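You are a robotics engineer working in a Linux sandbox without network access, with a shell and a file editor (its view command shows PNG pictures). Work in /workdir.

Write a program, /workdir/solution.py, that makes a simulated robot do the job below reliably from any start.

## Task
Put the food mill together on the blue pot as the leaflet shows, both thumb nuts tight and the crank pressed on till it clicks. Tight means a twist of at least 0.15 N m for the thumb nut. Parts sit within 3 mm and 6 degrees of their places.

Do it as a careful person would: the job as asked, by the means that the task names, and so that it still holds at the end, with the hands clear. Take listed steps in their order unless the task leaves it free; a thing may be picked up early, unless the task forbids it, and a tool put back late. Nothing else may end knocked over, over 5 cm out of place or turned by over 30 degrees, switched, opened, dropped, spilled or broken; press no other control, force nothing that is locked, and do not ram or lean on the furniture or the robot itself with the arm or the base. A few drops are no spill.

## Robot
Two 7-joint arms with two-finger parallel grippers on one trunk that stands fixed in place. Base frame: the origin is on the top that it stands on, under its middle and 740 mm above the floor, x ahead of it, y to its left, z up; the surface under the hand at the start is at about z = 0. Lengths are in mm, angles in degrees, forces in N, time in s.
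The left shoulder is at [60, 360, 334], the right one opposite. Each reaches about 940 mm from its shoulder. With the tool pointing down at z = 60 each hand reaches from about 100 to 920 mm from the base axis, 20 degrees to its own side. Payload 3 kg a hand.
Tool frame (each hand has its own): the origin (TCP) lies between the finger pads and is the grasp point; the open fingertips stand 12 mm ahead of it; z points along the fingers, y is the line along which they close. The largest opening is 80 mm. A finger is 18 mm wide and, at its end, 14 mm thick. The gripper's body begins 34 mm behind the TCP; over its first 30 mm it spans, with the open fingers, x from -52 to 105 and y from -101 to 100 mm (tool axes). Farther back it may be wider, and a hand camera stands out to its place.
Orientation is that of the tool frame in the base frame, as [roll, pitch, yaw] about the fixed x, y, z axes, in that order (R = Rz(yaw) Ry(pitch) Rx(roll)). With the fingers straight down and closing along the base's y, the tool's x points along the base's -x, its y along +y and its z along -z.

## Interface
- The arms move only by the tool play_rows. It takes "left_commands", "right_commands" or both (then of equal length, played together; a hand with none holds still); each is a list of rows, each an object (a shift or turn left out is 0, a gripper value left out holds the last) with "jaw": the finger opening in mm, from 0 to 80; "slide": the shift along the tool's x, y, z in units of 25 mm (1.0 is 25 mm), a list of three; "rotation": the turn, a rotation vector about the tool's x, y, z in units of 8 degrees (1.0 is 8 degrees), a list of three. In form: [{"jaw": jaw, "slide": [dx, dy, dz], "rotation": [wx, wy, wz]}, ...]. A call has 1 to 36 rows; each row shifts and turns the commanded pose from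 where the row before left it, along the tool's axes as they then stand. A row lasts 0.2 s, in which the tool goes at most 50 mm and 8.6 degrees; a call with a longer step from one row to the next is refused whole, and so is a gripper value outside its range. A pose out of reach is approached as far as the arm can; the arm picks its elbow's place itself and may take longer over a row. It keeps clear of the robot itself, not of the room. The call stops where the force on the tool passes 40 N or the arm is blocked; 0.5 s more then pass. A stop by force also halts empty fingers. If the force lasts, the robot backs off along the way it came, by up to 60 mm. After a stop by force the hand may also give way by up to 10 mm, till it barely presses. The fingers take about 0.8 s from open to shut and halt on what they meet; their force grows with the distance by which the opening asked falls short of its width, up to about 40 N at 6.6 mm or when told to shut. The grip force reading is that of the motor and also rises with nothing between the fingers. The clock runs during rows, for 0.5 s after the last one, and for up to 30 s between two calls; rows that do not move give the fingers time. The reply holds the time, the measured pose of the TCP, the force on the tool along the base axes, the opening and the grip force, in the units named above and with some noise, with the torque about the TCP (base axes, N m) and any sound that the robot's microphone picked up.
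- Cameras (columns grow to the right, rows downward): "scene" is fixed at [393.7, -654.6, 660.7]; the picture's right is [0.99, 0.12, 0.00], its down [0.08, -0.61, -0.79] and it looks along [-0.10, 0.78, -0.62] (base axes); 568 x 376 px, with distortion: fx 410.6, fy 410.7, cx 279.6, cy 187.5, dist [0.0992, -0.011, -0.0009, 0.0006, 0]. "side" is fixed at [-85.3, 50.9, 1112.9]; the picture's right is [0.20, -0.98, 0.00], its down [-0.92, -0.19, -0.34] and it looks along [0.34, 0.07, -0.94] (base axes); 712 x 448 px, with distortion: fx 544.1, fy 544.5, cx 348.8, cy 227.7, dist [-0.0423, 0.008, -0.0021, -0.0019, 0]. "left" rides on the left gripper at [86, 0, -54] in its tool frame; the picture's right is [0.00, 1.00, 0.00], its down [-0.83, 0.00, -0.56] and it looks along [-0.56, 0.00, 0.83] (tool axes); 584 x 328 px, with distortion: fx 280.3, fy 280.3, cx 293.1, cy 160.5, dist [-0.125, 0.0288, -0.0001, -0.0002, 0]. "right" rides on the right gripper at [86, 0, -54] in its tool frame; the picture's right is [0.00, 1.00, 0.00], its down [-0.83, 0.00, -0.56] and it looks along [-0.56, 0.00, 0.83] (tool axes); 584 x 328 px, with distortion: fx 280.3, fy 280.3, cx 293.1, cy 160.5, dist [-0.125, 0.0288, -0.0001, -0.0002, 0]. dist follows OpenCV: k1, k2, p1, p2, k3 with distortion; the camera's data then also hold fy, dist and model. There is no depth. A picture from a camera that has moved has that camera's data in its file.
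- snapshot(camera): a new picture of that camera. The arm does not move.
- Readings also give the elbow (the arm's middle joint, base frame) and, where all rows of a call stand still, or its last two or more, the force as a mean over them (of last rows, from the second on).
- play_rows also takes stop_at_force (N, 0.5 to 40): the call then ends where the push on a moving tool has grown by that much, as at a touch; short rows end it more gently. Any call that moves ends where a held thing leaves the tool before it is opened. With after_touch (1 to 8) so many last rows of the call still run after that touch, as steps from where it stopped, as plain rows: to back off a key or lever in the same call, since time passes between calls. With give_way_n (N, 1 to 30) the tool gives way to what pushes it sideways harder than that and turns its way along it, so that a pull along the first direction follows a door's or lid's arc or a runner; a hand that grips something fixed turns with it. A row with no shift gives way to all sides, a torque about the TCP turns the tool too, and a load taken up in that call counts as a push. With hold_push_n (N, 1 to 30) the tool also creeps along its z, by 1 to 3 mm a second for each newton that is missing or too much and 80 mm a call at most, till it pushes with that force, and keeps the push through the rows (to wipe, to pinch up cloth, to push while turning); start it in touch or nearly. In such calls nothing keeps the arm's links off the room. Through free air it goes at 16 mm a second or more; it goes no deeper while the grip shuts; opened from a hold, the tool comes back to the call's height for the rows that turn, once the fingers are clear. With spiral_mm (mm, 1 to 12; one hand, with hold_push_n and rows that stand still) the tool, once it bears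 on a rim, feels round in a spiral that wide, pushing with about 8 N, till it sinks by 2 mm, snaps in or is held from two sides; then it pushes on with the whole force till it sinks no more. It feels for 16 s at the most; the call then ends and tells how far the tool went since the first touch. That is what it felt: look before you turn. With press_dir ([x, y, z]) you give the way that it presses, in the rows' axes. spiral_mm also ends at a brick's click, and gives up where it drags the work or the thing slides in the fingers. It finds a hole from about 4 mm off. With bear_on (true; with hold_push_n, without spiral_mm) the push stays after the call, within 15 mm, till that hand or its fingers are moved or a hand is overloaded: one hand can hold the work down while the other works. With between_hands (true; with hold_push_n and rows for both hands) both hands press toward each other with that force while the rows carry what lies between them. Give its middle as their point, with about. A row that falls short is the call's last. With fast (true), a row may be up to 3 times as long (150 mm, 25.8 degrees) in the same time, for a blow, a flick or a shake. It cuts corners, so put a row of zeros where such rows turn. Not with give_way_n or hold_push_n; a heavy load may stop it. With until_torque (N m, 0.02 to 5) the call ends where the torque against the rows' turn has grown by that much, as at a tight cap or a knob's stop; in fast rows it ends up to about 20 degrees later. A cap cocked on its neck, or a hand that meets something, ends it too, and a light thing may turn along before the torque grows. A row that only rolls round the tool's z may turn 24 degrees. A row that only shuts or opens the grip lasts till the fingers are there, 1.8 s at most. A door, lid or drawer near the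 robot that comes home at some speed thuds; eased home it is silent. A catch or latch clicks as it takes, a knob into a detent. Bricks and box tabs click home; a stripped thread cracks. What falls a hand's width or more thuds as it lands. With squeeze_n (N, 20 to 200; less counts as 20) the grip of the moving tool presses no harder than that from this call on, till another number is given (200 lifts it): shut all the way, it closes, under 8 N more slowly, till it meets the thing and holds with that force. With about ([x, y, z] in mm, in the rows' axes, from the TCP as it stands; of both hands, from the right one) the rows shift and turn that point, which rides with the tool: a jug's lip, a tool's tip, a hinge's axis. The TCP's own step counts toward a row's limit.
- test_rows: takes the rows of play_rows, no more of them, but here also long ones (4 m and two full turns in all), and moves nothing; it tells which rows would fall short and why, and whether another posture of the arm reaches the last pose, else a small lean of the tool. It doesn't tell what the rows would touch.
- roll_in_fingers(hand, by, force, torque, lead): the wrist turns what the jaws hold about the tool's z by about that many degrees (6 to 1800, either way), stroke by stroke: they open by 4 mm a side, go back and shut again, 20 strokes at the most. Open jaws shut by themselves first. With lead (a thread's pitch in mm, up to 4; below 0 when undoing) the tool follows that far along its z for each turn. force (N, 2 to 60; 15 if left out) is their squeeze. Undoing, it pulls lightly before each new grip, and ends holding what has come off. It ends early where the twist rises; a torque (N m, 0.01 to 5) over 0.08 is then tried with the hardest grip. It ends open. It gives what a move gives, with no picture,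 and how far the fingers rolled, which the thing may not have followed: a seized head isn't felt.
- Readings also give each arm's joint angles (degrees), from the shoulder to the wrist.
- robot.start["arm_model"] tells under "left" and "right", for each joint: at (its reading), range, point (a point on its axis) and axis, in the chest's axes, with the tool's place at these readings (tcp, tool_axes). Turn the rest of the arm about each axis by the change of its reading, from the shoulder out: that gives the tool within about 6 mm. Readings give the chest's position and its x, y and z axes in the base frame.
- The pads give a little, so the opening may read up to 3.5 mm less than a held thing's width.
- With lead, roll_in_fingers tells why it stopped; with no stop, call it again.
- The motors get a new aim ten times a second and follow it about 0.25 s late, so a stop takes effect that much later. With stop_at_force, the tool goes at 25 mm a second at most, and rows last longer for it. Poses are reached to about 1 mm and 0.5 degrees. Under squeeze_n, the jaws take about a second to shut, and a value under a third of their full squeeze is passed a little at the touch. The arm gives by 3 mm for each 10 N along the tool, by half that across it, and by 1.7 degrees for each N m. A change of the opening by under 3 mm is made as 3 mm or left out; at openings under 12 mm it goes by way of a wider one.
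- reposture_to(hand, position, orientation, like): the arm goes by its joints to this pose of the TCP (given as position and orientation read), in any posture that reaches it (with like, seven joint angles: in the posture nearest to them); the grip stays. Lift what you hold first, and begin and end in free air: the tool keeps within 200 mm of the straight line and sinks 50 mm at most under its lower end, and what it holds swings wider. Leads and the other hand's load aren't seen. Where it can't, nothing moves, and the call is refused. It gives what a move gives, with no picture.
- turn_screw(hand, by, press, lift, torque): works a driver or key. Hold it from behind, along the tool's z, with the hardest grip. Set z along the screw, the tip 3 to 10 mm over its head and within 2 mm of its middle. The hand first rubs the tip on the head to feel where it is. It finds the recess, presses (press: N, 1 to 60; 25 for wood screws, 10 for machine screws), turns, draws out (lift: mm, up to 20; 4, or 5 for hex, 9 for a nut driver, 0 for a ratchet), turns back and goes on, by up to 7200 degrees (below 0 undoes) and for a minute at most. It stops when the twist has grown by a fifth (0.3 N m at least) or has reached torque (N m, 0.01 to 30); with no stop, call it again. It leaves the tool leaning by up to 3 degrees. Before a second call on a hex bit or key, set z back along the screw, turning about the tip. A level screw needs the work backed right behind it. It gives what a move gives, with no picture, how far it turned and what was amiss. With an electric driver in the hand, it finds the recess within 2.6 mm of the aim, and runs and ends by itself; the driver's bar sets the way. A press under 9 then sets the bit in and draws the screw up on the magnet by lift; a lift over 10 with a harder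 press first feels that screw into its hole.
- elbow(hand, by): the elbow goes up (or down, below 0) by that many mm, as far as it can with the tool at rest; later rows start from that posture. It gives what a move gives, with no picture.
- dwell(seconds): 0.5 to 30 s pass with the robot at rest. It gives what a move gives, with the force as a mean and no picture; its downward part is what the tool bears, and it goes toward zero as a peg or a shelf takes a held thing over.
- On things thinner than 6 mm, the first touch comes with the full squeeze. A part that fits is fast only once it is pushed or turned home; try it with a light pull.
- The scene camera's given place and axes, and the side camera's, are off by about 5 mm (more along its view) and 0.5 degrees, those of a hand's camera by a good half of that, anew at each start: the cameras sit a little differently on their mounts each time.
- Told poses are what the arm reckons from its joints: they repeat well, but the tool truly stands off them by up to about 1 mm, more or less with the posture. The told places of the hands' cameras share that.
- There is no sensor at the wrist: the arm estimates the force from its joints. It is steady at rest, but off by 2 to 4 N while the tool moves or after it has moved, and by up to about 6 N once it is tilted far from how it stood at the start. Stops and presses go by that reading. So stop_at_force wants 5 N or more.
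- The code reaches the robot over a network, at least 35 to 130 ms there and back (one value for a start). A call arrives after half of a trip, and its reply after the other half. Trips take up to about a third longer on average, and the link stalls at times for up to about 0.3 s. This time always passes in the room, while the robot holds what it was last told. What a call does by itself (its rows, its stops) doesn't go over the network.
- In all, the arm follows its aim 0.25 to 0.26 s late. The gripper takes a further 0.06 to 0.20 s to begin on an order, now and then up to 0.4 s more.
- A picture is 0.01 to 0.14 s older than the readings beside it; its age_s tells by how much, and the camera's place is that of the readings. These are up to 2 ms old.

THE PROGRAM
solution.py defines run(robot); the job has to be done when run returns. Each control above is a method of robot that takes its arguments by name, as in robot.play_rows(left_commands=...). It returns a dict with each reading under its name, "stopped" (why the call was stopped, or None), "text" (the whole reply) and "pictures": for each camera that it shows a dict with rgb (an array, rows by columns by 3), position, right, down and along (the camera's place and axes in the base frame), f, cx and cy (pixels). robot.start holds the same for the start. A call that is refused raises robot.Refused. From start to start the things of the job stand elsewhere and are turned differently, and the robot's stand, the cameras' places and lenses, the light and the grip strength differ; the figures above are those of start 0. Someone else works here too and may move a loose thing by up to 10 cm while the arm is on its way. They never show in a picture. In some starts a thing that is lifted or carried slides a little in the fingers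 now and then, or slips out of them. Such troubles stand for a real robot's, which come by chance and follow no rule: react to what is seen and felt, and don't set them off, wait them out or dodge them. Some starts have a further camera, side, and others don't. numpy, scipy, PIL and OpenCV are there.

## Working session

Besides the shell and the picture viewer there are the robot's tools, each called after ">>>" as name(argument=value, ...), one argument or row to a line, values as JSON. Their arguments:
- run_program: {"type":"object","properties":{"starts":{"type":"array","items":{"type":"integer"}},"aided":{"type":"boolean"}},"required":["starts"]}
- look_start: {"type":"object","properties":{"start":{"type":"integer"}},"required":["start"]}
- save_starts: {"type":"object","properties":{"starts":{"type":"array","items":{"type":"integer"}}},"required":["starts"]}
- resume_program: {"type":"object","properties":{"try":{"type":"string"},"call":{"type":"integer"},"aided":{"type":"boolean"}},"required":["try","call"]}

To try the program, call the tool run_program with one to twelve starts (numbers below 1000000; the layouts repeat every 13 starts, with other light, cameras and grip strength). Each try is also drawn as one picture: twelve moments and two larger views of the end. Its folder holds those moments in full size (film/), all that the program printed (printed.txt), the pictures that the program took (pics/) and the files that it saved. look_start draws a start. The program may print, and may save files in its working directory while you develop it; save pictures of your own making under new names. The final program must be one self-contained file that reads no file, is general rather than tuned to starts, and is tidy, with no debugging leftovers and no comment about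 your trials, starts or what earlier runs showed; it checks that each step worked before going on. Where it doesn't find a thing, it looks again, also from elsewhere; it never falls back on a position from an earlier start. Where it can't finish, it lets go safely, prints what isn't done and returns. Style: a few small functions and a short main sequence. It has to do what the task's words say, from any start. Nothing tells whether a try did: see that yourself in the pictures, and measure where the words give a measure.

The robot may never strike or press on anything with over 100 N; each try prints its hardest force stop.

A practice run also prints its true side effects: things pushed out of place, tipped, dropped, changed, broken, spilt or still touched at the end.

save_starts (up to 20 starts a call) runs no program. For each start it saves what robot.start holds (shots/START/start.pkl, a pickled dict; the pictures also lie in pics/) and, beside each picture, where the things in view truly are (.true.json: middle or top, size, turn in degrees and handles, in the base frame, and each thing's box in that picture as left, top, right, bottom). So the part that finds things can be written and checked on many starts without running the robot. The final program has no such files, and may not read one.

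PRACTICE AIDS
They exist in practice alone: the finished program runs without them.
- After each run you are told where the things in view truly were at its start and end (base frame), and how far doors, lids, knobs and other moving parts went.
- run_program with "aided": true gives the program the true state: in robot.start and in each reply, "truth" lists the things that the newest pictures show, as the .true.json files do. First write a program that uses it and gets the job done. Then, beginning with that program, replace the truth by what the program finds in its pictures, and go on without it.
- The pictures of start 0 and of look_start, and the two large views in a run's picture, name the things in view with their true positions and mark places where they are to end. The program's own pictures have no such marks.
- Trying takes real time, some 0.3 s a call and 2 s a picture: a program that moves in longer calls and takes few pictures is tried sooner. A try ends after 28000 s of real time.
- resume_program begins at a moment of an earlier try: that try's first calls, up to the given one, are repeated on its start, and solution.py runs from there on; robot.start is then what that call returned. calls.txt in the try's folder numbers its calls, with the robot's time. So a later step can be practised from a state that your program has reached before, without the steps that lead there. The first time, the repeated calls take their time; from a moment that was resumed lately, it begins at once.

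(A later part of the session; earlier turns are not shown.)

```bash
cd /workdir && for s in 2 4 11 3; do echo == $s; awk '/STEP 12/{f=1} f' runs/036_start$s/log.txt | grep -v 'search [LF]' | awk '/CRANK\*/{k++; if(k%3!=1) next} {print}' | cut -c1-150 | sed "s/'//g" | head -42; done
```

```text
== 2
[855 1726s] STEP 12 mount crank [(bowl, 466.0, 3.0, 108.0, -6.0), ( pot, 468.0, 1.0, 45.0, 175.0)]
[859 1735s] plan crank seat None
[859 1735s] plan crank shift None
[859 1735s] plan crank shift 22.3 left (r629 z17 s16 l6) -> (r615 z17 s-71 l6)
[865 1747s]     fit#152 CRANK 0.74 d [-0.5  0.6 -1.5] [ 0.2 -0.1  0.6] at [634.1  66.4   8.1] tilt 91.1
[868 1750s]     fit#153 CRANK 0.78 d [-0.4  0.7 -0.9] [-0.3  0.1  0.1] at [633.7  67.1   8.7] tilt 91.0
[868 1750s]     fit#154 CRANK 0.77 d [ 0.  -0.1 -1. ] [-0.2  0.1 -0. ] at [633.8  67.    8.7] tilt 90.9
[869 1753s]   feel False left [-1.3 -0.5 -0.4] F [-1.6, -0.7, 1.2]
[870 1755s]   shut 17.1
[874 1762s]     fit#155 CRANK* 0.68 d [ 0.2 -0.1  0.5] [-0.4 -0.5  0.7] at [641.3 140.3  59.2] tilt 91.3
[875 1768s]   feel False left [ 1.4 -1.2 -1.7] F [-1.7, -0.1, -0.5]
[881 1781s] plan crank seat None
[881 1781s] plan crank shift 24.0 left (r553 z19 s-70 l-31) -> (r673 z31 s108 l60)
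[886 1791s]     fit#158 CRANK 0.71 d [ 8.2 -0.1 -0.3] [-0.2  0.6 -0.7] at [646.7 141.    9.3] tilt 91.2
[890 1795s]     fit#159 CRANK 0.69 d [ 0.3 -1.  -0.9] [ 0.7 -0.3  0.5] at [647.  140.    8.8] tilt 90.3
[890 1795s]     fit#160 CRANK 0.71 d [ 0.1 -0.  -1. ] [ 0.5 -0.1  0.1] at [647.1 140.    8.7] tilt 90.5
[891 1798s]   feel False left [0.3 1.  0.3] F [-0.3, 0.0, 3.2]
[892 1800s]   shut 20.4
[896 1809s]     fit#161 CRANK* 0.41 d [ 0.1 -2.9  0.1] [-1.7  0.3  1.3] at [640.1 137.1  50.6] tilt 1.7
[897 1815s]   feel False left [-0.5 -0.4  0.1] F [-0.4, 0.7, 1.9]
[903 1828s] plan crank seat 2.9 left (r676 z27 s-171 l0) -> (r591 z190 s-157 l0)
[908 1846s]     fit#164 CRANK 0.64 d [-0.   0.3 -0.4] [-0.2  0.1  0. ] at [640.5 140.9  -0.4] tilt 0.3
[912 1849s]     fit#165 CRANK 0.60 d [-1.8 -0.1 -1.5] [-0.2  0.2 -0.2] at [638.6 140.8  -1.5] tilt 0.3
[912 1849s]     fit#166 CRANK 0.63 d [ 0.5  0.  -1.2] [-0.4  0.2 -0. ] at [639.2 140.8  -1.2] tilt 0.5
[913 1853s]   feel False left [-0.2 -0.7  0.1] F [-1.3, 1.0, 1.2]
[914 1854s]   shut 21.3
[916 1857s]   stop: play_rows stopped in row 2 (left hand): the held thing left the tool; the commanded pose is now the 
[916 1857s] Setback: the crank slipped out of the fingers
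[916 1857s] END real 2413 cpu 320
[916 1857s] QUIT (debug limit)
== 4
[727 1407s] STEP 12 mount crank [(bowl, 544.0, 149.0, 108.0, 105.0), ( pot, 543.0, 151.0, 45.0, 105.0)]
[731 1416s] plan crank seat None
[731 1416s] plan crank shift None
[731 1416s] plan crank shift 20.4 right (r556 z16 s171 l-1) -> (r563 z16 s159 l-1)
[736 1430s]     fit#142 CRANK 0.70 d [ 1.2 -1.  -0.5] [ 0.1 -0.  -0.3] at [518.5 -77.2   9.2] tilt 90.9
[738 1432s]     fit#143 CRANK 0.72 d [-0.4  0.1 -0.8] [-0.1  0.3  0.1] at [518.1 -77.1   8.9] tilt 91.3
[738 1432s]     fit#144 CRANK 0.72 d [ 0.1 -0.  -0.8] [-0.1  0.2 -0. ] at [518.2 -77.1   8.9] tilt 91.2
[739 1436s]   feel False left [-0.3  0.2  0.6] F [-1.1, 0.5, -0.3]
[740 1437s]   shut 17.2
[745 1444s]     fit#145 CRANK* 0.68 d [ 0.3 -0.3  0.4] [-0.8  0.3  1.3] at [281.4 138.9  60.1] tilt 91.5
[746 1450s]   feel False left [ 0.9 -0.6  0.1] F [-2.5, -0.2, 0.9]
[752 1464s] plan crank seat None
[752 1464s] plan crank shift 23.4 right (r598 z19 s156 l-31) -> (r597 z31 s111 l60)
[757 1476s]     fit#148 CRANK 0.72 d [-0.4 -0.4 -1. ] [ 0.1  0.5 -1. ] at [278.7 140.2   8.7] tilt 91.3
[761 1479s]     fit#149 CRANK 0.65 d [-0.5 -1.2 -1.7] [ 0.2 -0.7  0.7] at [278.2 139.    7.9] tilt 90.4
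[761 1479s]     fit#150 CRANK 0.68 d [-0.1 -0.  -1.8] [ 0.1 -0.3 -0. ] at [278.1 139.    7.9] tilt 90.7
[762 1483s]   feel False left [ 0.1 -0.5 -0.9] F [-2.8, 0.4, 0.7]
[763 1484s]   shut 20.4
[765 1487s]   stop: play_rows stopped in row 2 (right hand): the held thing left the tool; the commanded pose is now the
[765 1487s] Setback: the crank slipped out of the fingers
[813 1556s]   search CRANK [292.7 150.3   9.6] yaw 141 tilt 91
[813 1556s] plan crank seat None
[813 1556s] plan crank shift 23.7 right (r608 z19 s162 l-31) -> (r563 z31 s153 l60)
[818 1587s]     fit#151 CRANK 0.73 d [-0.1 -1.2 -1.2] [0.2 0.5 0.2] at [292.5 149.1   8.5] tilt 91.2
[822 1590s]     fit#152 CRANK 0.66 d [ 0.2 -0.8 -1.7] [ 0.1 -0.5  0.4] at [292.8 148.3   8. ] tilt 90.6
[822 1590s]     fit#153 CRANK 0.70 d [-0.6 -0.3 -1.9] [ 0.  -0.1 -0.3] at [292.1 148.    7.8] tilt 90.9
[823 1593s]   feel False left [ 0.2 -0.  -0.3] F [-1.7, 0.3, 1.6]
[824 1595s]   shut 20.5
[829 1603s]     fit#154 CRANK* 0.46 d [2.3 2.  0.2] [-0.3  0.   0.5] at [281.2 141.7  49.3] tilt 0.3
[830 1609s]   feel False left [ 0.1 -1.1 -0.6] F [-2.5, -0.5, -0.4]
[836 1624s] plan crank seat 2.8 right (r571 z27 s53 l0) -> (r733 z188 s45 l0)
[841 1639s]     fit#157 CRANK 0.71 d [ 0.2  0.1 -1.6] [-0.2 -1.  -0.4] at [280.  141.2  -1.6] tilt 1.0
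[844 1642s]     fit#158 CRANK 0.72 d [-0.1 -0.  -0.4] [ 0.1 -1.4 -0.1] at [279.9 141.2  -0.4] tilt 1.4
[844 1642s]     fit#159 CRANK 0.72 d [ 0.1 -0.1 -0.3] [-0.1 -1.5 -0. ] at [280.  141.1  -0.3] tilt 1.5
[845 1645s]   feel False left [-0.4  0.4 -0.3] F [0.0, 1.1, 1.1]
[846 1647s]   shut 21.2
[850 1652s]     fit#160 CRANK* 0.70 d [-0.4 -0.6 -0. ] [ 0.6  0.7 -0.1] at [543.5 146.3 194. ] tilt 1.1
[850 1652s]     fit#163 BOWL 0.81 d [-0.2  0.2 -0.9] [-0.3 -0.1 -0.2] at [543.9 148.8  59.1] tilt 0.4
[850 1652s]     fit#164 PADDLE 0.69 d [ 0.  -1.1  0. ] [-0.1  0.1 -0.2] at [543.1 147.   67. ] tilt 0.1
[852 1654s]     fit#165 CRANK* 0.70 d [-0.5 -0.4 -0.3] [ 0.8  0.9 -0. ] at [543.1 146.8 178. ] tilt 0.3
[852 1654s]     fit#168 BOWL 0.78 d [ 0.2 -0.1 -0.6] [-0.3 -0.2 -0. ] at [544.1 148.7  59.4] tilt 0.3
[852 1654s]     fit#169 PADDLE 0.69 d [ 0. -0.  0.] [-0.1  0.   0. ] at [543.4 146.9  67. ] tilt 0.1
== 11
[772 1542s] STEP 12 mount crank [(bowl, 284.0, 173.0, 108.0, -76.0), ( pot, 282.0, 173.0, 45.0, -76.0)]
[776 1552s] plan crank seat None
[776 1552s] plan crank shift 21.8 left (r621 z19 s-20 l-31) -> (r464 z31 s29 l60)
[781 1564s]     fit#160 CRANK 0.69 d [ 0.  -0.2 -0.5] [-0.4  0.2  0.8] at [ 281.6 -275.7    9.1] tilt 91.4
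[784 1567s]     fit#161 CRANK 0.66 d [ 1.5 -0.1 -1.2] [ 0.7 -0.7  1.9] at [ 283.2 -275.8    8.4] tilt 90.3
[784 1567s]     fit#162 CRANK 0.66 d [-0.4 -0.2 -1. ] [ 0.3 -0.6 -0.5] at [ 282.8 -276.     8.7] tilt 90.7
[785 1571s]   feel False left [-0.1 -0.6  0.1] F [1.5, 1.5, 1.1]
[786 1572s]   shut 20.6
[788 1576s]   stop: play_rows stopped in row 6 (left hand): the held thing left the tool; the commanded pose is now the 
[788 1576s] Setback: the crank slipped out of the fingers
[836 1651s]   search CRANK [ 283.9 -161.2    9.1] yaw 179 tilt 91
[836 1651s] plan crank seat None
[836 1651s] plan crank shift 21.8 left (r516 z19 s-19 l-31) -> (r421 z32 s-14 l60)
[841 1685s]     fit#163 CRANK 0.71 d [ 0.8 -0.8 -0.7] [-0.4  0.2  1.2] at [ 284.7 -162.     8.9] tilt 91.4
[845 1688s]     fit#164 CRANK 0.65 d [ 0.5  0.  -1.2] [ 0.6 -0.6  1.5] at [ 285.2 -162.     8.4] tilt 90.4
[845 1688s]     fit#165 CRANK 0.68 d [-0.  -0.3 -1.2] [ 0.3 -0.6 -0.1] at [ 285.2 -162.2    8.5] tilt 90.7
[846 1692s]   feel False left [-0.4 -0.7  1.1] F [2.0, 0.8, 0.6]
[847 1693s]   shut 20.5
[851 1700s]     fit#166 CRANK* 0.67 d [ 0.8 -0.7  2.4] [ 0.5 -1.3  0.4] at [220.5 -40.5  52.2] tilt 1.1
[852 1710s]   stop: play_rows stopped in row 27 (left hand): the arm was blocked (forearm on something outside); the com
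[852 1710s]   feel True left [-2.7  1.2 -7.5] F [0.6, 0.8, 1.5]
[858 1724s] plan crank seat 6.4 right (r358 z18 s-23 l8) -> (r578 z182 s77 l8)
[863 1746s]     fit#169 CRANK 0.21 d [-3.3 -4.9 -0. ] [ 0.1 -0.   4.5] at [219.8 -45.8  -0. ] tilt 0.1
[863 1746s] Setback: the crank isnt where it was
[911 1820s]   search CRANK [226.1 -57.    9.6] yaw -179 tilt 91
[911 1820s] plan crank seat None
[911 1820s] plan crank shift 22.1 left (r463 z19 s-193 l-31) -> (r488 z31 s-69 l60)
[916 1847s]     fit#170 CRANK 0.68 d [ 1.2  3.6 -2.2] [-0.4 -0.5 -0.8] at [227.3 -53.4   7.5] tilt 90.6
[920 1850s]     fit#171 CRANK 0.62 d [ 0.1 -1.1 -0.9] [-0.5 -0.8 -1.4] at [227.5 -54.5   8.7] tilt 90.5
[920 1850s]     fit#172 CRANK 0.64 d [-0.5 -0.4 -0.8] [-0.2 -0.4  1.2] at [227.  -55.    8.9] tilt 90.8
[921 1854s]   feel False left [0.3 0.7 0.5] F [1.1, 1.2, 1.8]
[922 1855s]   shut 20.3
[927 1865s]     fit#173 CRANK* 0.66 d [-0.9 -0.3  0.3] [0.1 0.5 0.2] at [219.7 -40.8  49.5] tilt 0.4
[928 1871s]   feel False left [ -0.2   0.7 -25.6] F [1.8, 2.6, 2.1]
[934 1885s] plan crank seat 6.3 right (r357 z18 s12 l8) -> (r578 z181 s-23 l8)
[939 1903s]     fit#176 CRANK 0.69 d [-4.3  9.3 -1.5] [ 0.1  0.  -4.2] at [215.3 -31.6  -1.5] tilt 0.1
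[943 1906s]     fit#177 CRANK 0.74 d [-0.   0.1 -1.2] [-0.3  0.7 -0.1] at [215.3 -31.5  -1.2] tilt 0.8
[943 1906s]     fit#178 CRANK 0.74 d [-0.  -0.1 -1.2] [-0.3  0.5 -0. ] at [215.3 -31.6  -1.2] tilt 0.6
[944 1909s]   feel False left [0.3 0.3 0.1] F [-1.3, 2.6, 4.7]
[945 1911s]   shut 17.1
[950 1917s]     fit#179 CRANK* 0.71 d [-0.6 -0.4 -0.4] [-0.   0.9  0.4] at [285.2 171.1 194.6] tilt 0.8
[950 1917s]     fit#182 BOWL 0.81 d [ 1.2 -1.9  0.2] [-0.  -0.1  0.2] at [284.1 172.8  60.2] tilt 0.1
== 3
[696 1363s] STEP 12 mount crank [(bowl, 622.0, 81.0, 108.0, -8.0), ( pot, 622.0, 82.0, 45.0, 172.0)]
[700 1375s] plan crank seat None
[700 1375s] plan crank shift 21.6 right (r729 z18 s-50 l-31) -> (r755 z32 s116 l60)
[705 1386s]     fit#140 CRANK 0.71 d [ 0.3 -0.3 -0.6] [-0.4 -0.3  0.5] at [334.5 384.9   9. ] tilt 91.1
[708 1389s]     fit#141 CRANK 0.62 d [ 0.8  0.1 -0.4] [-0.5  0.2 -1. ] at [335.3 385.    9.2] tilt 90.7
[708 1389s]     fit#142 CRANK 0.67 d [-0.5 -0.2 -0.5] [-0.7 -0.1  0.1] at [334.7 384.7   9.2] tilt 90.9
[709 1392s]   feel False left [ 0.7  0.2 -0.1] F [-0.6, 1.3, -0.2]
[710 1394s]   shut 20.2
[715 1408s]     fit#143 CRANK* 0.56 d [-0.2  0.  -1.3] [ 0.  -1.4 -0.6] at [397.9 261.1  49.3] tilt 1.1
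[716 1414s]   feel False left [  0.6  -0.9 -25. ] F [0.2, 1.6, -0.9]
[722 1428s] plan crank seat 3.1 right (r759 z27 s26 l0) -> (r757 z188 s-43 l0)
[727 1448s]     fit#146 CRANK 0.18 d [ 2.6  1.2 -0.1] [-0.   0.1 -7.8] at [402.1 262.1  -0.1] tilt 0.1
[727 1448s] Setback: the crank isnt where it was
[775 1516s]   search CRANK [387.5 248.3   9.1] yaw 59 tilt 91
[775 1516s] plan crank seat None
[775 1516s] plan crank shift None
[775 1516s] plan crank shift None
[775 1516s] plan crank shift 15.0 right (r692 z16 s85 l1) -> (r690 z16 s163 l1)
[780 1551s]     fit#147 CRANK 0.68 d [-0.5 -0.5 -0.2] [-0.3 -0.2 -1. ] at [387.  247.8   9.5] tilt 91.3
[784 1555s]     fit#148 CRANK 0.72 d [-0.   0.3  0.2] [-0.5 -0.5 -0.6] at [387.  248.1   9.9] tilt 91.7
[784 1555s]     fit#149 CRANK 0.70 d [ 0.2 -0.3  0.6] [-0.7 -0.4  0.3] at [387.2 247.8  10.3] tilt 91.7
[785 1558s]   feel False left [-0.7 -0.3  0.8] F [0.0, 0.9, -0.3]
[786 1560s]   shut 17.1
[789 1564s]     fit#150 CRANK* 0.69 d [0.7 0.5 0.5] [ 0.9 -0.7 -0.1] at [401.1 260.1  60.6] tilt 92.3
[790 1571s]   stop: play_rows stopped in row 26 (right hand): the force on the tool changed by as much as was asked; the
[790 1571s]   feel True left [-0.1 -0.6 -2.1] F [0.2, 0.6, -0.2]
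[796 1585s] plan crank seat None
[796 1585s] plan crank shift 19.6 right (r697 z19 s-23 l-31) -> (r653 z31 s121 l60)
[801 1598s]     fit#153 CRANK 0.69 d [-0.6 -0.4 -0.3] [0.3 0.1 0.2] at [399.4 260.2   9.3] tilt 91.1
[804 1602s]     fit#154 CRANK 0.62 d [-1.7 -0.2 -0. ] [0.5 0.5 3.5] at [397.6 260.    9.6] tilt 91.1
[804 1602s]     fit#155 CRANK 0.66 d [ 1.9  0.5 -0.6] [ 0.   0.4 -2.9] at [399.5 260.5   9. ] tilt 90.8
[805 1605s]   feel False left [ 1.  -0.4 -0.2] F [0.4, 1.0, -0.6]
[806 1607s]   shut 20.3
[810 1615s]     fit#156 CRANK* 0.60 d [-0.8  0.1 -1.3] [-0.  -1.4  0.9] at [399.1 260.7  49.8] tilt 1.3
[811 1621s]   stop: play_rows stopped in row 26 (right hand): the force on the tool changed by as much as was asked; the
[811 1621s]   feel True left [ 0.4 -0.6 -0.3] F [0.3, 0.1, 1.3]
[817 1635s] plan crank seat 3.3 right (r657 z27 s51 l0) -> (r677 z187 s-29 l0)
[822 1654s]     fit#159 CRANK 0.62 d [-0.1 -0.2  0.3] [ 0.2 -0.1  0.1] at [399.5 260.2   0.3] tilt 0.2
[826 1657s]     fit#160 CRANK 0.63 d [-1.2  2.5 -1.3] [ 0.1 -0.3  0.7] at [398.4 262.7  -1.3] tilt 0.4
[826 1657s]     fit#161 CRANK 0.63 d [ 1.  -3.1  0.8] [-0.1 -0.3 -0.6] at [399.4 259.6   0.8] tilt 0.4
[827 1660s]   feel False left [ 0.4  0.4 -0.2] F [-0.3, 0.6, 0.5]
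[828 1662s]   shut 21.2
```

```bash
cd /workdir && export OMP_NUM_THREADS=1; cat dev/showfit.py; python dev/showfit.py 036_start8 20 24 28 29 2 3 5 7 9
```

```text
exec(open('/workdir/dev/lib.py').read())
def load(run):
    L=pickle.load(open(glob.glob(f'/workdir/runs/{run}*/log.pkl')[0],'rb')); return L
def view_of(L,k):
    e=L['pics'][k]; pic=dict(e['pic'])
    if pic['rgb'].ndim<3: pic['rgb']=cv2.imdecode(pic['rgb'],1)
    return View(pic,e['pose'],[(globals()[a],b) for a,b in e['front']])
def bodies_of(f): return [(globals()[a],b) for a,b in f['others']]
if __name__=='__main__':
    L=load(sys.argv[1]); ims=[]; ns=list(map(int,sys.argv[2:])); cols=1 if len(ns)==1 else 2 if len(ns)<5 else 3
    for n in ns:
        f=L['fits'][n]; v=view_of(L,f['views'][-1])
        im=draw(v,[(globals()[f['shape']],f['pose'])],bodies_of(f),size=(1400//cols,900//cols),pad=40); cv2.putText(im,f"{n} {f['shape']} {f['score']:.2f}",(5,18),0,.6,(0,255,255),2); ims.append(im)
    sheet(ims,cols)
```

```bash
cd /workdir && wc -l src/* && cat src/a_geometry.py src/b_shapes.py src/c_vision.py
```

```text
  100 src/a_geometry.py
  136 src/b_shapes.py
  137 src/c_vision.py
  116 src/d_search.py
  217 src/e_arm.py
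  142 src/f_scene.py
  164 src/g_plan.py
  294 src/h_job.py
 1306 total
"""Assembles the food mill on the blue pot, as the leaflet shows.

Every part has a small 3-D model. The hand cameras find the parts by fitting
these models to their pictures, a planner picks an arm and a grip that reach both
the part and its place, and each step is checked by touch and by sight.
Lengths are in mm, angles in degrees, poses are 4 x 4 matrices in the base frame.
"""
import itertools
from collections import namedtuple

import cv2
import numpy as np
from scipy import ndimage
from scipy.spatial import cKDTree
from scipy.spatial.transform import Rotation


class Setback(Exception):
    """A move didn't work out; the step can be tried again after a new look."""


# ---------------------------------------------------------------- poses

DOWN = np.diag([-1.0, 1.0, -1.0, 1.0])


def posed(shifts, rotations):
    poses = np.tile(np.eye(4), (*shifts.shape[:-1], 1, 1))
    poses[..., :3, :3] = rotations.as_matrix().reshape(*shifts.shape, 3)
    poses[..., :3, 3] = shifts
    return poses


def frame(x=0.0, y=0.0, z=0.0, yaw=0.0, pitch=0.0, roll=0.0):
    values = np.stack(np.broadcast_arrays(x, y, z, yaw, pitch, roll), -1)
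    return posed(values[..., :3], Rotation.from_euler("ZYX", values.reshape(-1, 6)[:, 3:], True))


def twist(vectors):
    """Poses from shifts and rotation vectors, six numbers each."""
    return posed(vectors[..., :3], Rotation.from_rotvec(vectors.reshape(-1, 6)[:, 3:], True))


def untwist(poses):
    turns = Rotation.from_matrix(poses.reshape(-1, 4, 4)[:, :3, :3]).as_rotvec(True)
    return np.concatenate([poses[..., :3, 3], turns.reshape(*poses.shape[:-2], 3)], -1)


def inverse(pose):
    return np.linalg.inv(pose)


def apply(pose, points):
    return points @ pose[..., :3, :3].swapaxes(-1, -2) + pose[..., None, :3, 3]


def unit(vectors):
    return vectors / (np.linalg.norm(vectors, axis=-1, keepdims=True) + 1e-12)


def raised(poses, height):
    return frame(z=height) @ poses


def backed(tools, distance):
    return tools @ frame(z=np.negative(distance))


def gap(a, b):
    """Distance and angle between poses."""
    step = untwist(inverse(a) @ b)
    return np.linalg.norm(step[..., :3], axis=-1), np.linalg.norm(step[..., 3:], axis=-1)


def ramp(values, low, high):
    return np.clip((values - low) / (high - low), 0, 1)


def wrap(angle):
    return (angle + 180) % 360 - 180


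def bearing(vector):
    return np.degrees(np.arctan2(vector[..., 1], vector[..., 0]))


def tilt(pose):
    return np.degrees(np.arccos(np.clip(pose[..., 2, 2], -1, 1)))


def levelled(pose, rests):
    """The pose as it would be on the nearest of the rests."""
    rest = min(rests, key=lambda rest: np.linalg.norm((rest - pose)[2] * (20, 20, 20, 1)))
    return frame(*pose[:2, 3], 0, bearing(pose[:3, :3] @ rest[0, :3])) @ rest


def line(start, end, step, turn=7.0):
    """Poses from start (left out) to end, at most step mm and turn degrees apart."""
    count = int(max(np.divide(gap(start, end), (step, turn)))) + 1
    return start @ twist(np.linspace(0, untwist(inverse(start) @ end), count + 1)[1:])


# ---------------------------------------------------------------- shapes

def skin(grid):
    """The quads between neighbouring points of a grid."""
    corners = grid[:-1, :-1], grid[1:, :-1], grid[1:, 1:], grid[:-1, 1:]
    return np.stack(corners, 2).reshape(-1, 4, 3)


def lathe(*profile, x=0.0, y=0.0):
    """A round solid from its outline: (radius, height) points, anticlockwise."""
    r, z = np.array(profile + profile[:1], float).T
    turn = np.linspace(0, 2 * np.pi, 73 if r.max() > 40 else 33)[:, None]
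    return skin(np.stack([x + r * np.cos(turn), y + r * np.sin(turn), z + 0 * turn], -1))


def rod(radius, low, high, x=0.0, y=0.0):
    return lathe((0, low), (radius, low), (radius, high), (0, high), x=x, y=y)


def slab(top, under):
    """A solid from its top face, anticlockwise, and the way to its under face."""
    top = np.array(top, float)
    walls = skin(np.stack([top + under, top], 1)[[0, 1, 2, 3, 0]])
    return np.concatenate([walls, [top, (top + under)[::-1]]])


def box(x0, x1, y0, y1, z0, z1):
    return slab([(x0, y0, z1), (x1, y0, z1), (x1, y1, z1), (x0, y1, z1)], (0, 0, z0 - z1))


def around(count, *solids):
    """The solids, repeated evenly round the z axis."""
    return [apply(frame(yaw=360 * i / count), s) for i in range(count) for s in solids]


def thinned(points, spacing):
    return points[np.unique(points // spacing, axis=0, return_index=True)[1]]


def scatter(solid, spacing):
    """Points spread over the faces of a solid."""
    points = []
    for a, b, c, d in solid:
        counts = np.linalg.norm([b - a, d - a], axis=1) * 1.5 // spacing + 2
        s, t = np.mgrid[0:1:counts[0] * 1j, 0:1:counts[1] * 1j].reshape(2, -1, 1)
        points.append((a + s * (b - a)) * (1 - t) + (d + s * (c - d)) * t)
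    return thinned(np.concatenate(points), spacing)


def sample(clouds):
    """About 90 points, the same number from each cloud."""
    chance = np.random.default_rng(0)
    return np.concatenate([chance.choice(cloud, 90 // len(clouds)) for cloud in clouds])


class Shape:
    """A rigid body: faces, the edges that a camera may see, and points on its surface.

    The first `painted` solids have the colour that gives the body away. It looks the
    same after 1 / `symmetry` of a turn, and rests on the table at the (pitch, roll)
    pairs in `rests`, the upright one first.
    """

    def __init__(self, solids, colour="any", painted=1, symmetry=360, rests=((0, 0),)):
        self.solids, self.colour, self.symmetry = solids, colour, symmetry
        faces = np.concatenate(solids)
        normals = unit(np.cross(faces[:, 2] - faces[:, 0], faces[:, 3] - faces[:, 1]))
        real = np.linalg.norm(normals, axis=1) > 0.5
        self.faces, self.normals = faces[real], normals[real]
        clouds = [scatter(solid, 4) for solid in solids]
        self.points = np.concatenate(clouds)
        self.samples, self.painted = sample(clouds), sample(clouds[:painted])
        turned = [frame(pitch=pitch, roll=roll) for pitch, roll in rests]
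        self.rests = [raised(t, -apply(t, faces)[..., 2].min()) for t in turned]
        self.trace_edges()

    def trace_edges(self):
        """Cut the edges into short pieces, each with the normals of its two faces."""
        starts, ends = self.faces.reshape(-1, 3), np.roll(self.faces, -1, 1).reshape(-1, 3)
        twin = cKDTree(np.c_[starts, ends]).query(np.c_[ends, starts])[1]
        counts = np.ceil(np.linalg.norm(ends - starts, axis=1) / 4 - 1e-6).astype(int)
        counts[twin <= np.arange(len(twin))] = 0
        edge = np.repeat(np.arange(len(counts)), counts)
        self.pieces = (ends - starts)[edge] / counts[edge, None]
        order = np.arange(len(edge)) - (np.cumsum(counts) - counts)[edge]
        self.middles = starts[edge] + self.pieces * (order[:, None] + 0.5)
        self.sides = self.normals[edge // 4], self.normals[twin[edge] // 4]
        self.sharp = (self.sides[0] * self.sides[1]).sum(1) < 0.75


def finger(gap):
    """The pad, tip and shank of the finger that stands `gap` mm from the hand's middle."""
    shank = [(9.7, 21.7, -30), (9.7, 30.8, -30), (9.7, 14.8, -5.52), (9.7, 8, -5.52)]
    solids = (box(-8.6, 8.6, 0, 9.34, -5.5, 9.7), box(-8.6, 8.6, 9.36, 14.4, -5.5, 9.7),
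              slab(shank, (-19.4, 0, 0)))
    return [solid + (0, gap, 0) for solid in solids]


POT = Shape([lathe((82.3, 0), (82.3, 90), (78.5, 90), (78.5, 6), (0, 6), (0, 0)),
             *around(2, box(-27, 27, 106.5, 113.5, 64, 69), box(20, 27, 80, 106.4, 64, 69),
                     box(-27, -20, 80, 106.4, 64, 69))], "blue", symmetry=2)
BOWL = Shape([*around(2, box(-9.5, 9.5, 95, 132.5, 58, 69)),
              lathe((43, 0), (53, 0), (53, 4), (86, 73), (88.4, 73), (88.4, 75), (84.1, 75),
                    (48.8, 3), (43, 3)),
              *around(2, box(87, 110.3, -11.5, 11.5, 71, 75), rod(2.9, 75, 95, x=98)),
              *around(4, apply(frame(yaw=45), box(68, 94.2, -7.1, 7.1, 30, 34)))],
             "red", painted=2, symmetry=2)
DISC = Shape([lathe((3.1, 0), (48.4, 0), (48.4, 3), (8.6, 3), (8.6, 19), (4.5, 19), (3.1, 17))],
             "grey")
PADDLE = Shape([lathe((0, 5), (2.5, 5), (2.5, 16), (7, 16), (7, 50.5), (3.75, 50.5),
                      (3.75, 92.5), (2.5, 92.5), (2.5, 104.5), (0, 104.5)),
                *around(3, slab([(10.8, -1.8, 2), (45.6, -6.4, 2), (41.3, 22.4, 20),
                                 (11.2, 4.2, 20)], (0, 1.7, -2)))],
               "grey", 4, symmetry=3, rests=((0, 0), (12, -110)))
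SPACER = Shape([lathe((4.15, 0), (8.75, 0), (8.75, 16.5), (5.2, 16.5), (4.15, 15))], "grey",
               rests=((0, 0), (90, 0)))
BAR = Shape([box(-112, 112, -12, 12, 0, 8), rod(4.8, 8, 8.05),
             *around(2, rod(3.9, 8, 8.05, x=98))], symmetry=2)
BAR.rests.append(frame(z=14))
BAR_REST = Shape([box(-65, 65, -8, 8, 0, 6), *around(2, box(40, 50, -30, 30, 0, 14))])
NUT = Shape([lathe((3.6, 0), (7.7, 0), (7.7, 5), (12.7, 5), (12.7, 16), (3.6, 16))], "dark",
            rests=((0, 0), (90, 0)))
CRANK = Shape([lathe((0, 5), (7, 5), (11.1, 13), (11.1, 34), (7, 39), (0, 39), x=58.3),
               lathe((3.85, 0), (8.7, 0), (8.7, 17), (7, 19.3), (0, 19.3), (0, 2)),
               box(7, 68.3, -5.2, 5.2, 0.3, 5)], "red", symmetry=1,
              rests=((0, 0), (-2, 91), (-2, -91), (-19, 180)))
FULL_POT = Shape([*POT.solids, *(solid + (0, 0, 60) for solid in BOWL.solids)], "blue", symmetry=2)
LEAFLET = Shape([slab([(-210, -96, 5), (210, -96, 5), (210, 56, 265), (-210, 56, 265)], (0, 1, -1)),
                 box(-210, 210, -93, 96, 0, 2)], "grey", symmetry=1)
FINGER, OPEN_JAWS = Shape(finger(0)), Shape(around(2, *finger(40)))
STAND = Shape([rod(52, 0, 55), box(-100, 58, -30, 30, 55, 115), rod(20, 115, 700),
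               *(solid + (60, y, 0) for y in (-360, 360) for solid in (
                   lathe((0, 0), (78, 0), (64, 140), (64, 400), (0, 400)),
                   box(-155, -10, -96, 96, 0, 20), box(-155, -10, -70, 70, 20, 100)))])


# ---------------------------------------------------------------- vision

FOCAL, CANVAS = 280.0, (720, 420)
LENS = np.array([[FOCAL, 0, CANVAS[0] / 2], [0, FOCAL, CANVAS[1] / 2], [0, 0, 1]])


def edge_keys(pixels, directions):
    """Pixels with their edges' directions, as points for a nearest-neighbour search."""
    double = 2 * np.arctan2(directions[..., 1], directions[..., 0])
    return np.concatenate([pixels, 2.5 * np.stack([np.cos(double), np.sin(double)], -1)], -1)


class View:
    """A picture, freed of distortion, with its camera's pose and the edges in it."""

    def __init__(self, picture, pose, in_front=()):
        lens = np.array([[picture["f"], 0, picture["cx"]], [0, picture["fy"], picture["cy"]],
                         [0, 0, 1]])
        maps = cv2.initUndistortRectifyMap(lens, np.array(picture["dist"]), None, LENS, CANVAS,
                                           cv2.CV_32FC1)
        rgb = np.asarray(picture["rgb"], np.float32)
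        self.rgb = cv2.remap(rgb, *maps, cv2.INTER_CUBIC, borderMode=cv2.BORDER_REPLICATE)
        inner = np.pad(np.ones(np.subtract(rgb.shape[:2], 4), np.uint8), 2)
        self.valid = cv2.remap(inner, *maps, cv2.INTER_NEAREST)
        self.pose, self.in_front = pose, list(in_front)
        self.edges = cKDTree(self.find_edges())

    def find_edges(self):
        smooth = cv2.GaussianBlur(np.sqrt(self.rgb.clip(0) + 40) * 200, (0, 0), 0.6)
        slopes = np.stack([cv2.Sobel(smooth, -1, 1, 0), cv2.Sobel(smooth, -1, 0, 1)])
        strength = np.sqrt((slopes ** 2).sum((0, 3)))
        steepest = (slopes ** 2).sum(0).argmax(-1)[None, ..., None]
        across = unit(np.moveaxis(np.take_along_axis(slopes, steepest, 3)[..., 0], 0, -1))
        dx, dy = (across * strength[..., None]).astype(np.int16).transpose(2, 0, 1).copy()
        rows, columns = np.nonzero(cv2.Canny(dx, dy, 550, 900, L2gradient=True) & self.valid)
        pixels, across = np.c_[columns, rows], across[rows, columns]
        step = across / np.abs(across).max(1, keepdims=True)
        low, top, high = (ndimage.map_coordinates(strength, (pixels + k * step).T[::-1], order=1)
                          for k in (-1, 0, 1))
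        peak = np.clip((high - low) / np.maximum(4 * top - 2 * low - 2 * high, 1), -0.6, 0.6)
        return edge_keys(pixels + peak[:, None] * step, across[:, ::-1] * (-1, 1))

    def project(self, points):
        local = apply(inverse(self.pose), points)
        return FOCAL * local[..., :2] / np.maximum(local[..., 2:], 1) + LENS[:2, 2]

    def shows(self, points):
        columns, rows = np.clip(self.project(points), 0, np.subtract(CANVAS, 1)).astype(int).T
        return self.valid[rows, columns] > 0

    def hidden(self, points, bodies):
        """Which of the points lie behind a face of the bodies, given as (shape, pose)."""
        hidden = np.zeros(len(points), bool)
        for shape, pose in bodies:
            eye = apply(inverse(pose), self.pose[None, :3, 3])
            rays, faces = apply(inverse(pose), points) - eye, shape.faces - eye
            depth = (faces[:, 0] * shape.normals).sum(1)
            faces, normals, depth = faces[depth < 0], shape.normals[depth < 0], depth[depth < 0]
            ways, middles = unit(rays), unit(faces.mean(1))
            cones = np.einsum("fkc,fc->fk", unit(faces), middles).min(1)
            ray, face = np.nonzero(ways @ middles.T >= cones)
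            walls = np.cross(faces, np.roll(faces, -1, 1))[face]
            within = (np.einsum("rkc,rc->rk", walls, ways[ray]) <= 1e-6).all(1)
            behind = ((rays - ways)[ray] * normals[face]).sum(1) < depth[face]
            hidden[ray[within & behind]] = True
        return hidden

    def outline(self, shape, pose, others):
        """The edge pieces of a shape that show here, in its own frame, and their weights."""
        sight = shape.middles - apply(inverse(pose), self.pose[None, :3, 3])
        first, second = ((sight * side).sum(1) < 0 for side in shape.sides)
        chosen = np.flatnonzero((first != second) | (first & shape.sharp))
        chosen = chosen[self.shows(apply(pose, shape.middles[chosen]))]
        bodies = [(shape, pose), *others, *self.in_front]
        chosen = chosen[~self.hidden(apply(pose, shape.middles[chosen]), bodies)]
        middles, pieces = shape.middles[chosen], shape.pieces[chosen]
        lengths = np.linalg.norm(self.trace(pose, middles, pieces)[1], axis=1)
        return middles, pieces, lengths * np.where((first != second)[chosen], 1, 0.5)

    def trace(self, poses, middles, pieces):
        pixels = self.project(apply(poses, middles))
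        return pixels, self.project(apply(poses, middles + pieces)) - pixels

    def support(self, poses, middles, pieces, weights, slack):
        """For each pose, how much of an outline lies on edges of the picture."""
        keys = edge_keys(*self.trace(poses, middles, pieces))
        misses = self.edges.query(keys, distance_upper_bound=3 * slack)[0]
        return np.exp(-0.5 * (misses / slack) ** 2) @ weights


def refine(shape, views, others, pivot, start, change, spread):
    """Pull a pose onto the pictures' edges; returns it with the share that agrees."""
    stiffness = np.diag(1 / np.square(spread))
    pose = pivot @ twist(change) @ start
    for i, slack in enumerate([4, 3, 3, 2, 2, 1.5, 1.5, 1, 1, 1, 1, 1]):
        if i % 6 == 0:
            outlines = [view.outline(shape, pose, others) for view in views]
        matrix, pull = stiffness.copy(), -stiffness @ change
        for view, (middles, pieces, weights) in zip(views, outlines):
            pixels, along = view.trace(pose, middles, pieces)
            misses, nearest = view.edges.query(edge_keys(pixels, along))
            across = unit(along[:, ::-1] * (1, -1))
            errors = ((view.edges.data[nearest, :2] - pixels) * across).sum(1)
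            depth = apply(inverse(view.pose) @ pose, middles)[:, 2:]
            push = np.c_[FOCAL * across, ((LENS[:2, 2] - pixels) * across).sum(1)] / depth
            push = push @ view.pose[:3, :3].T @ pivot[:3, :3]
            lever = apply(inverse(pivot) @ pose, middles) - change[:3]
            effect = np.c_[push, np.radians(np.cross(lever, push))]
            trust = 0.3 * weights * np.exp(-0.5 * (misses / slack) ** 2)
            matrix += effect.T * trust @ effect
            pull += effect.T * trust @ errors
        change = change + np.linalg.solve(matrix, pull)
        pose = pivot @ twist(change) @ start
    agreed = sum(v.support(pose, *outline, 1.5) for v, outline in zip(views, outlines))
    doubt = 0.002 * np.sum((change / spread) ** 2)
    return pose, agreed / (sum(outline[2].sum() for outline in outlines) + 20) - doubt


def fit(shape, pose, views, others, spread, pivot=None):
    """The pose near the given one that best matches the pictures, and how well (0 to 1).

    `spread` is the likely error: three shifts and three turns, in the pivot's frame.
    """
    pivot = frame(*pose[:3, 3]) if pivot is None else pivot
    start = inverse(pivot) @ pose
    changes = np.random.default_rng(0).normal(size=(400, 6)) * spread
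    poses = pivot @ twist(changes) @ start
    ratings = np.zeros(len(poses))
    for view in views:
        outline = view.outline(shape, pose, others)
        stride = len(outline[0]) // 120 + 1
        ratings += stride * view.support(poses, *(a[::stride] for a in outline), 3)
    fits = [refine(shape, views, others, pivot, start, change, spread)
            for change in [np.zeros(6), *changes[np.argsort(-ratings)[:3]]]]
    return max(fits, key=lambda found: found[1])
```

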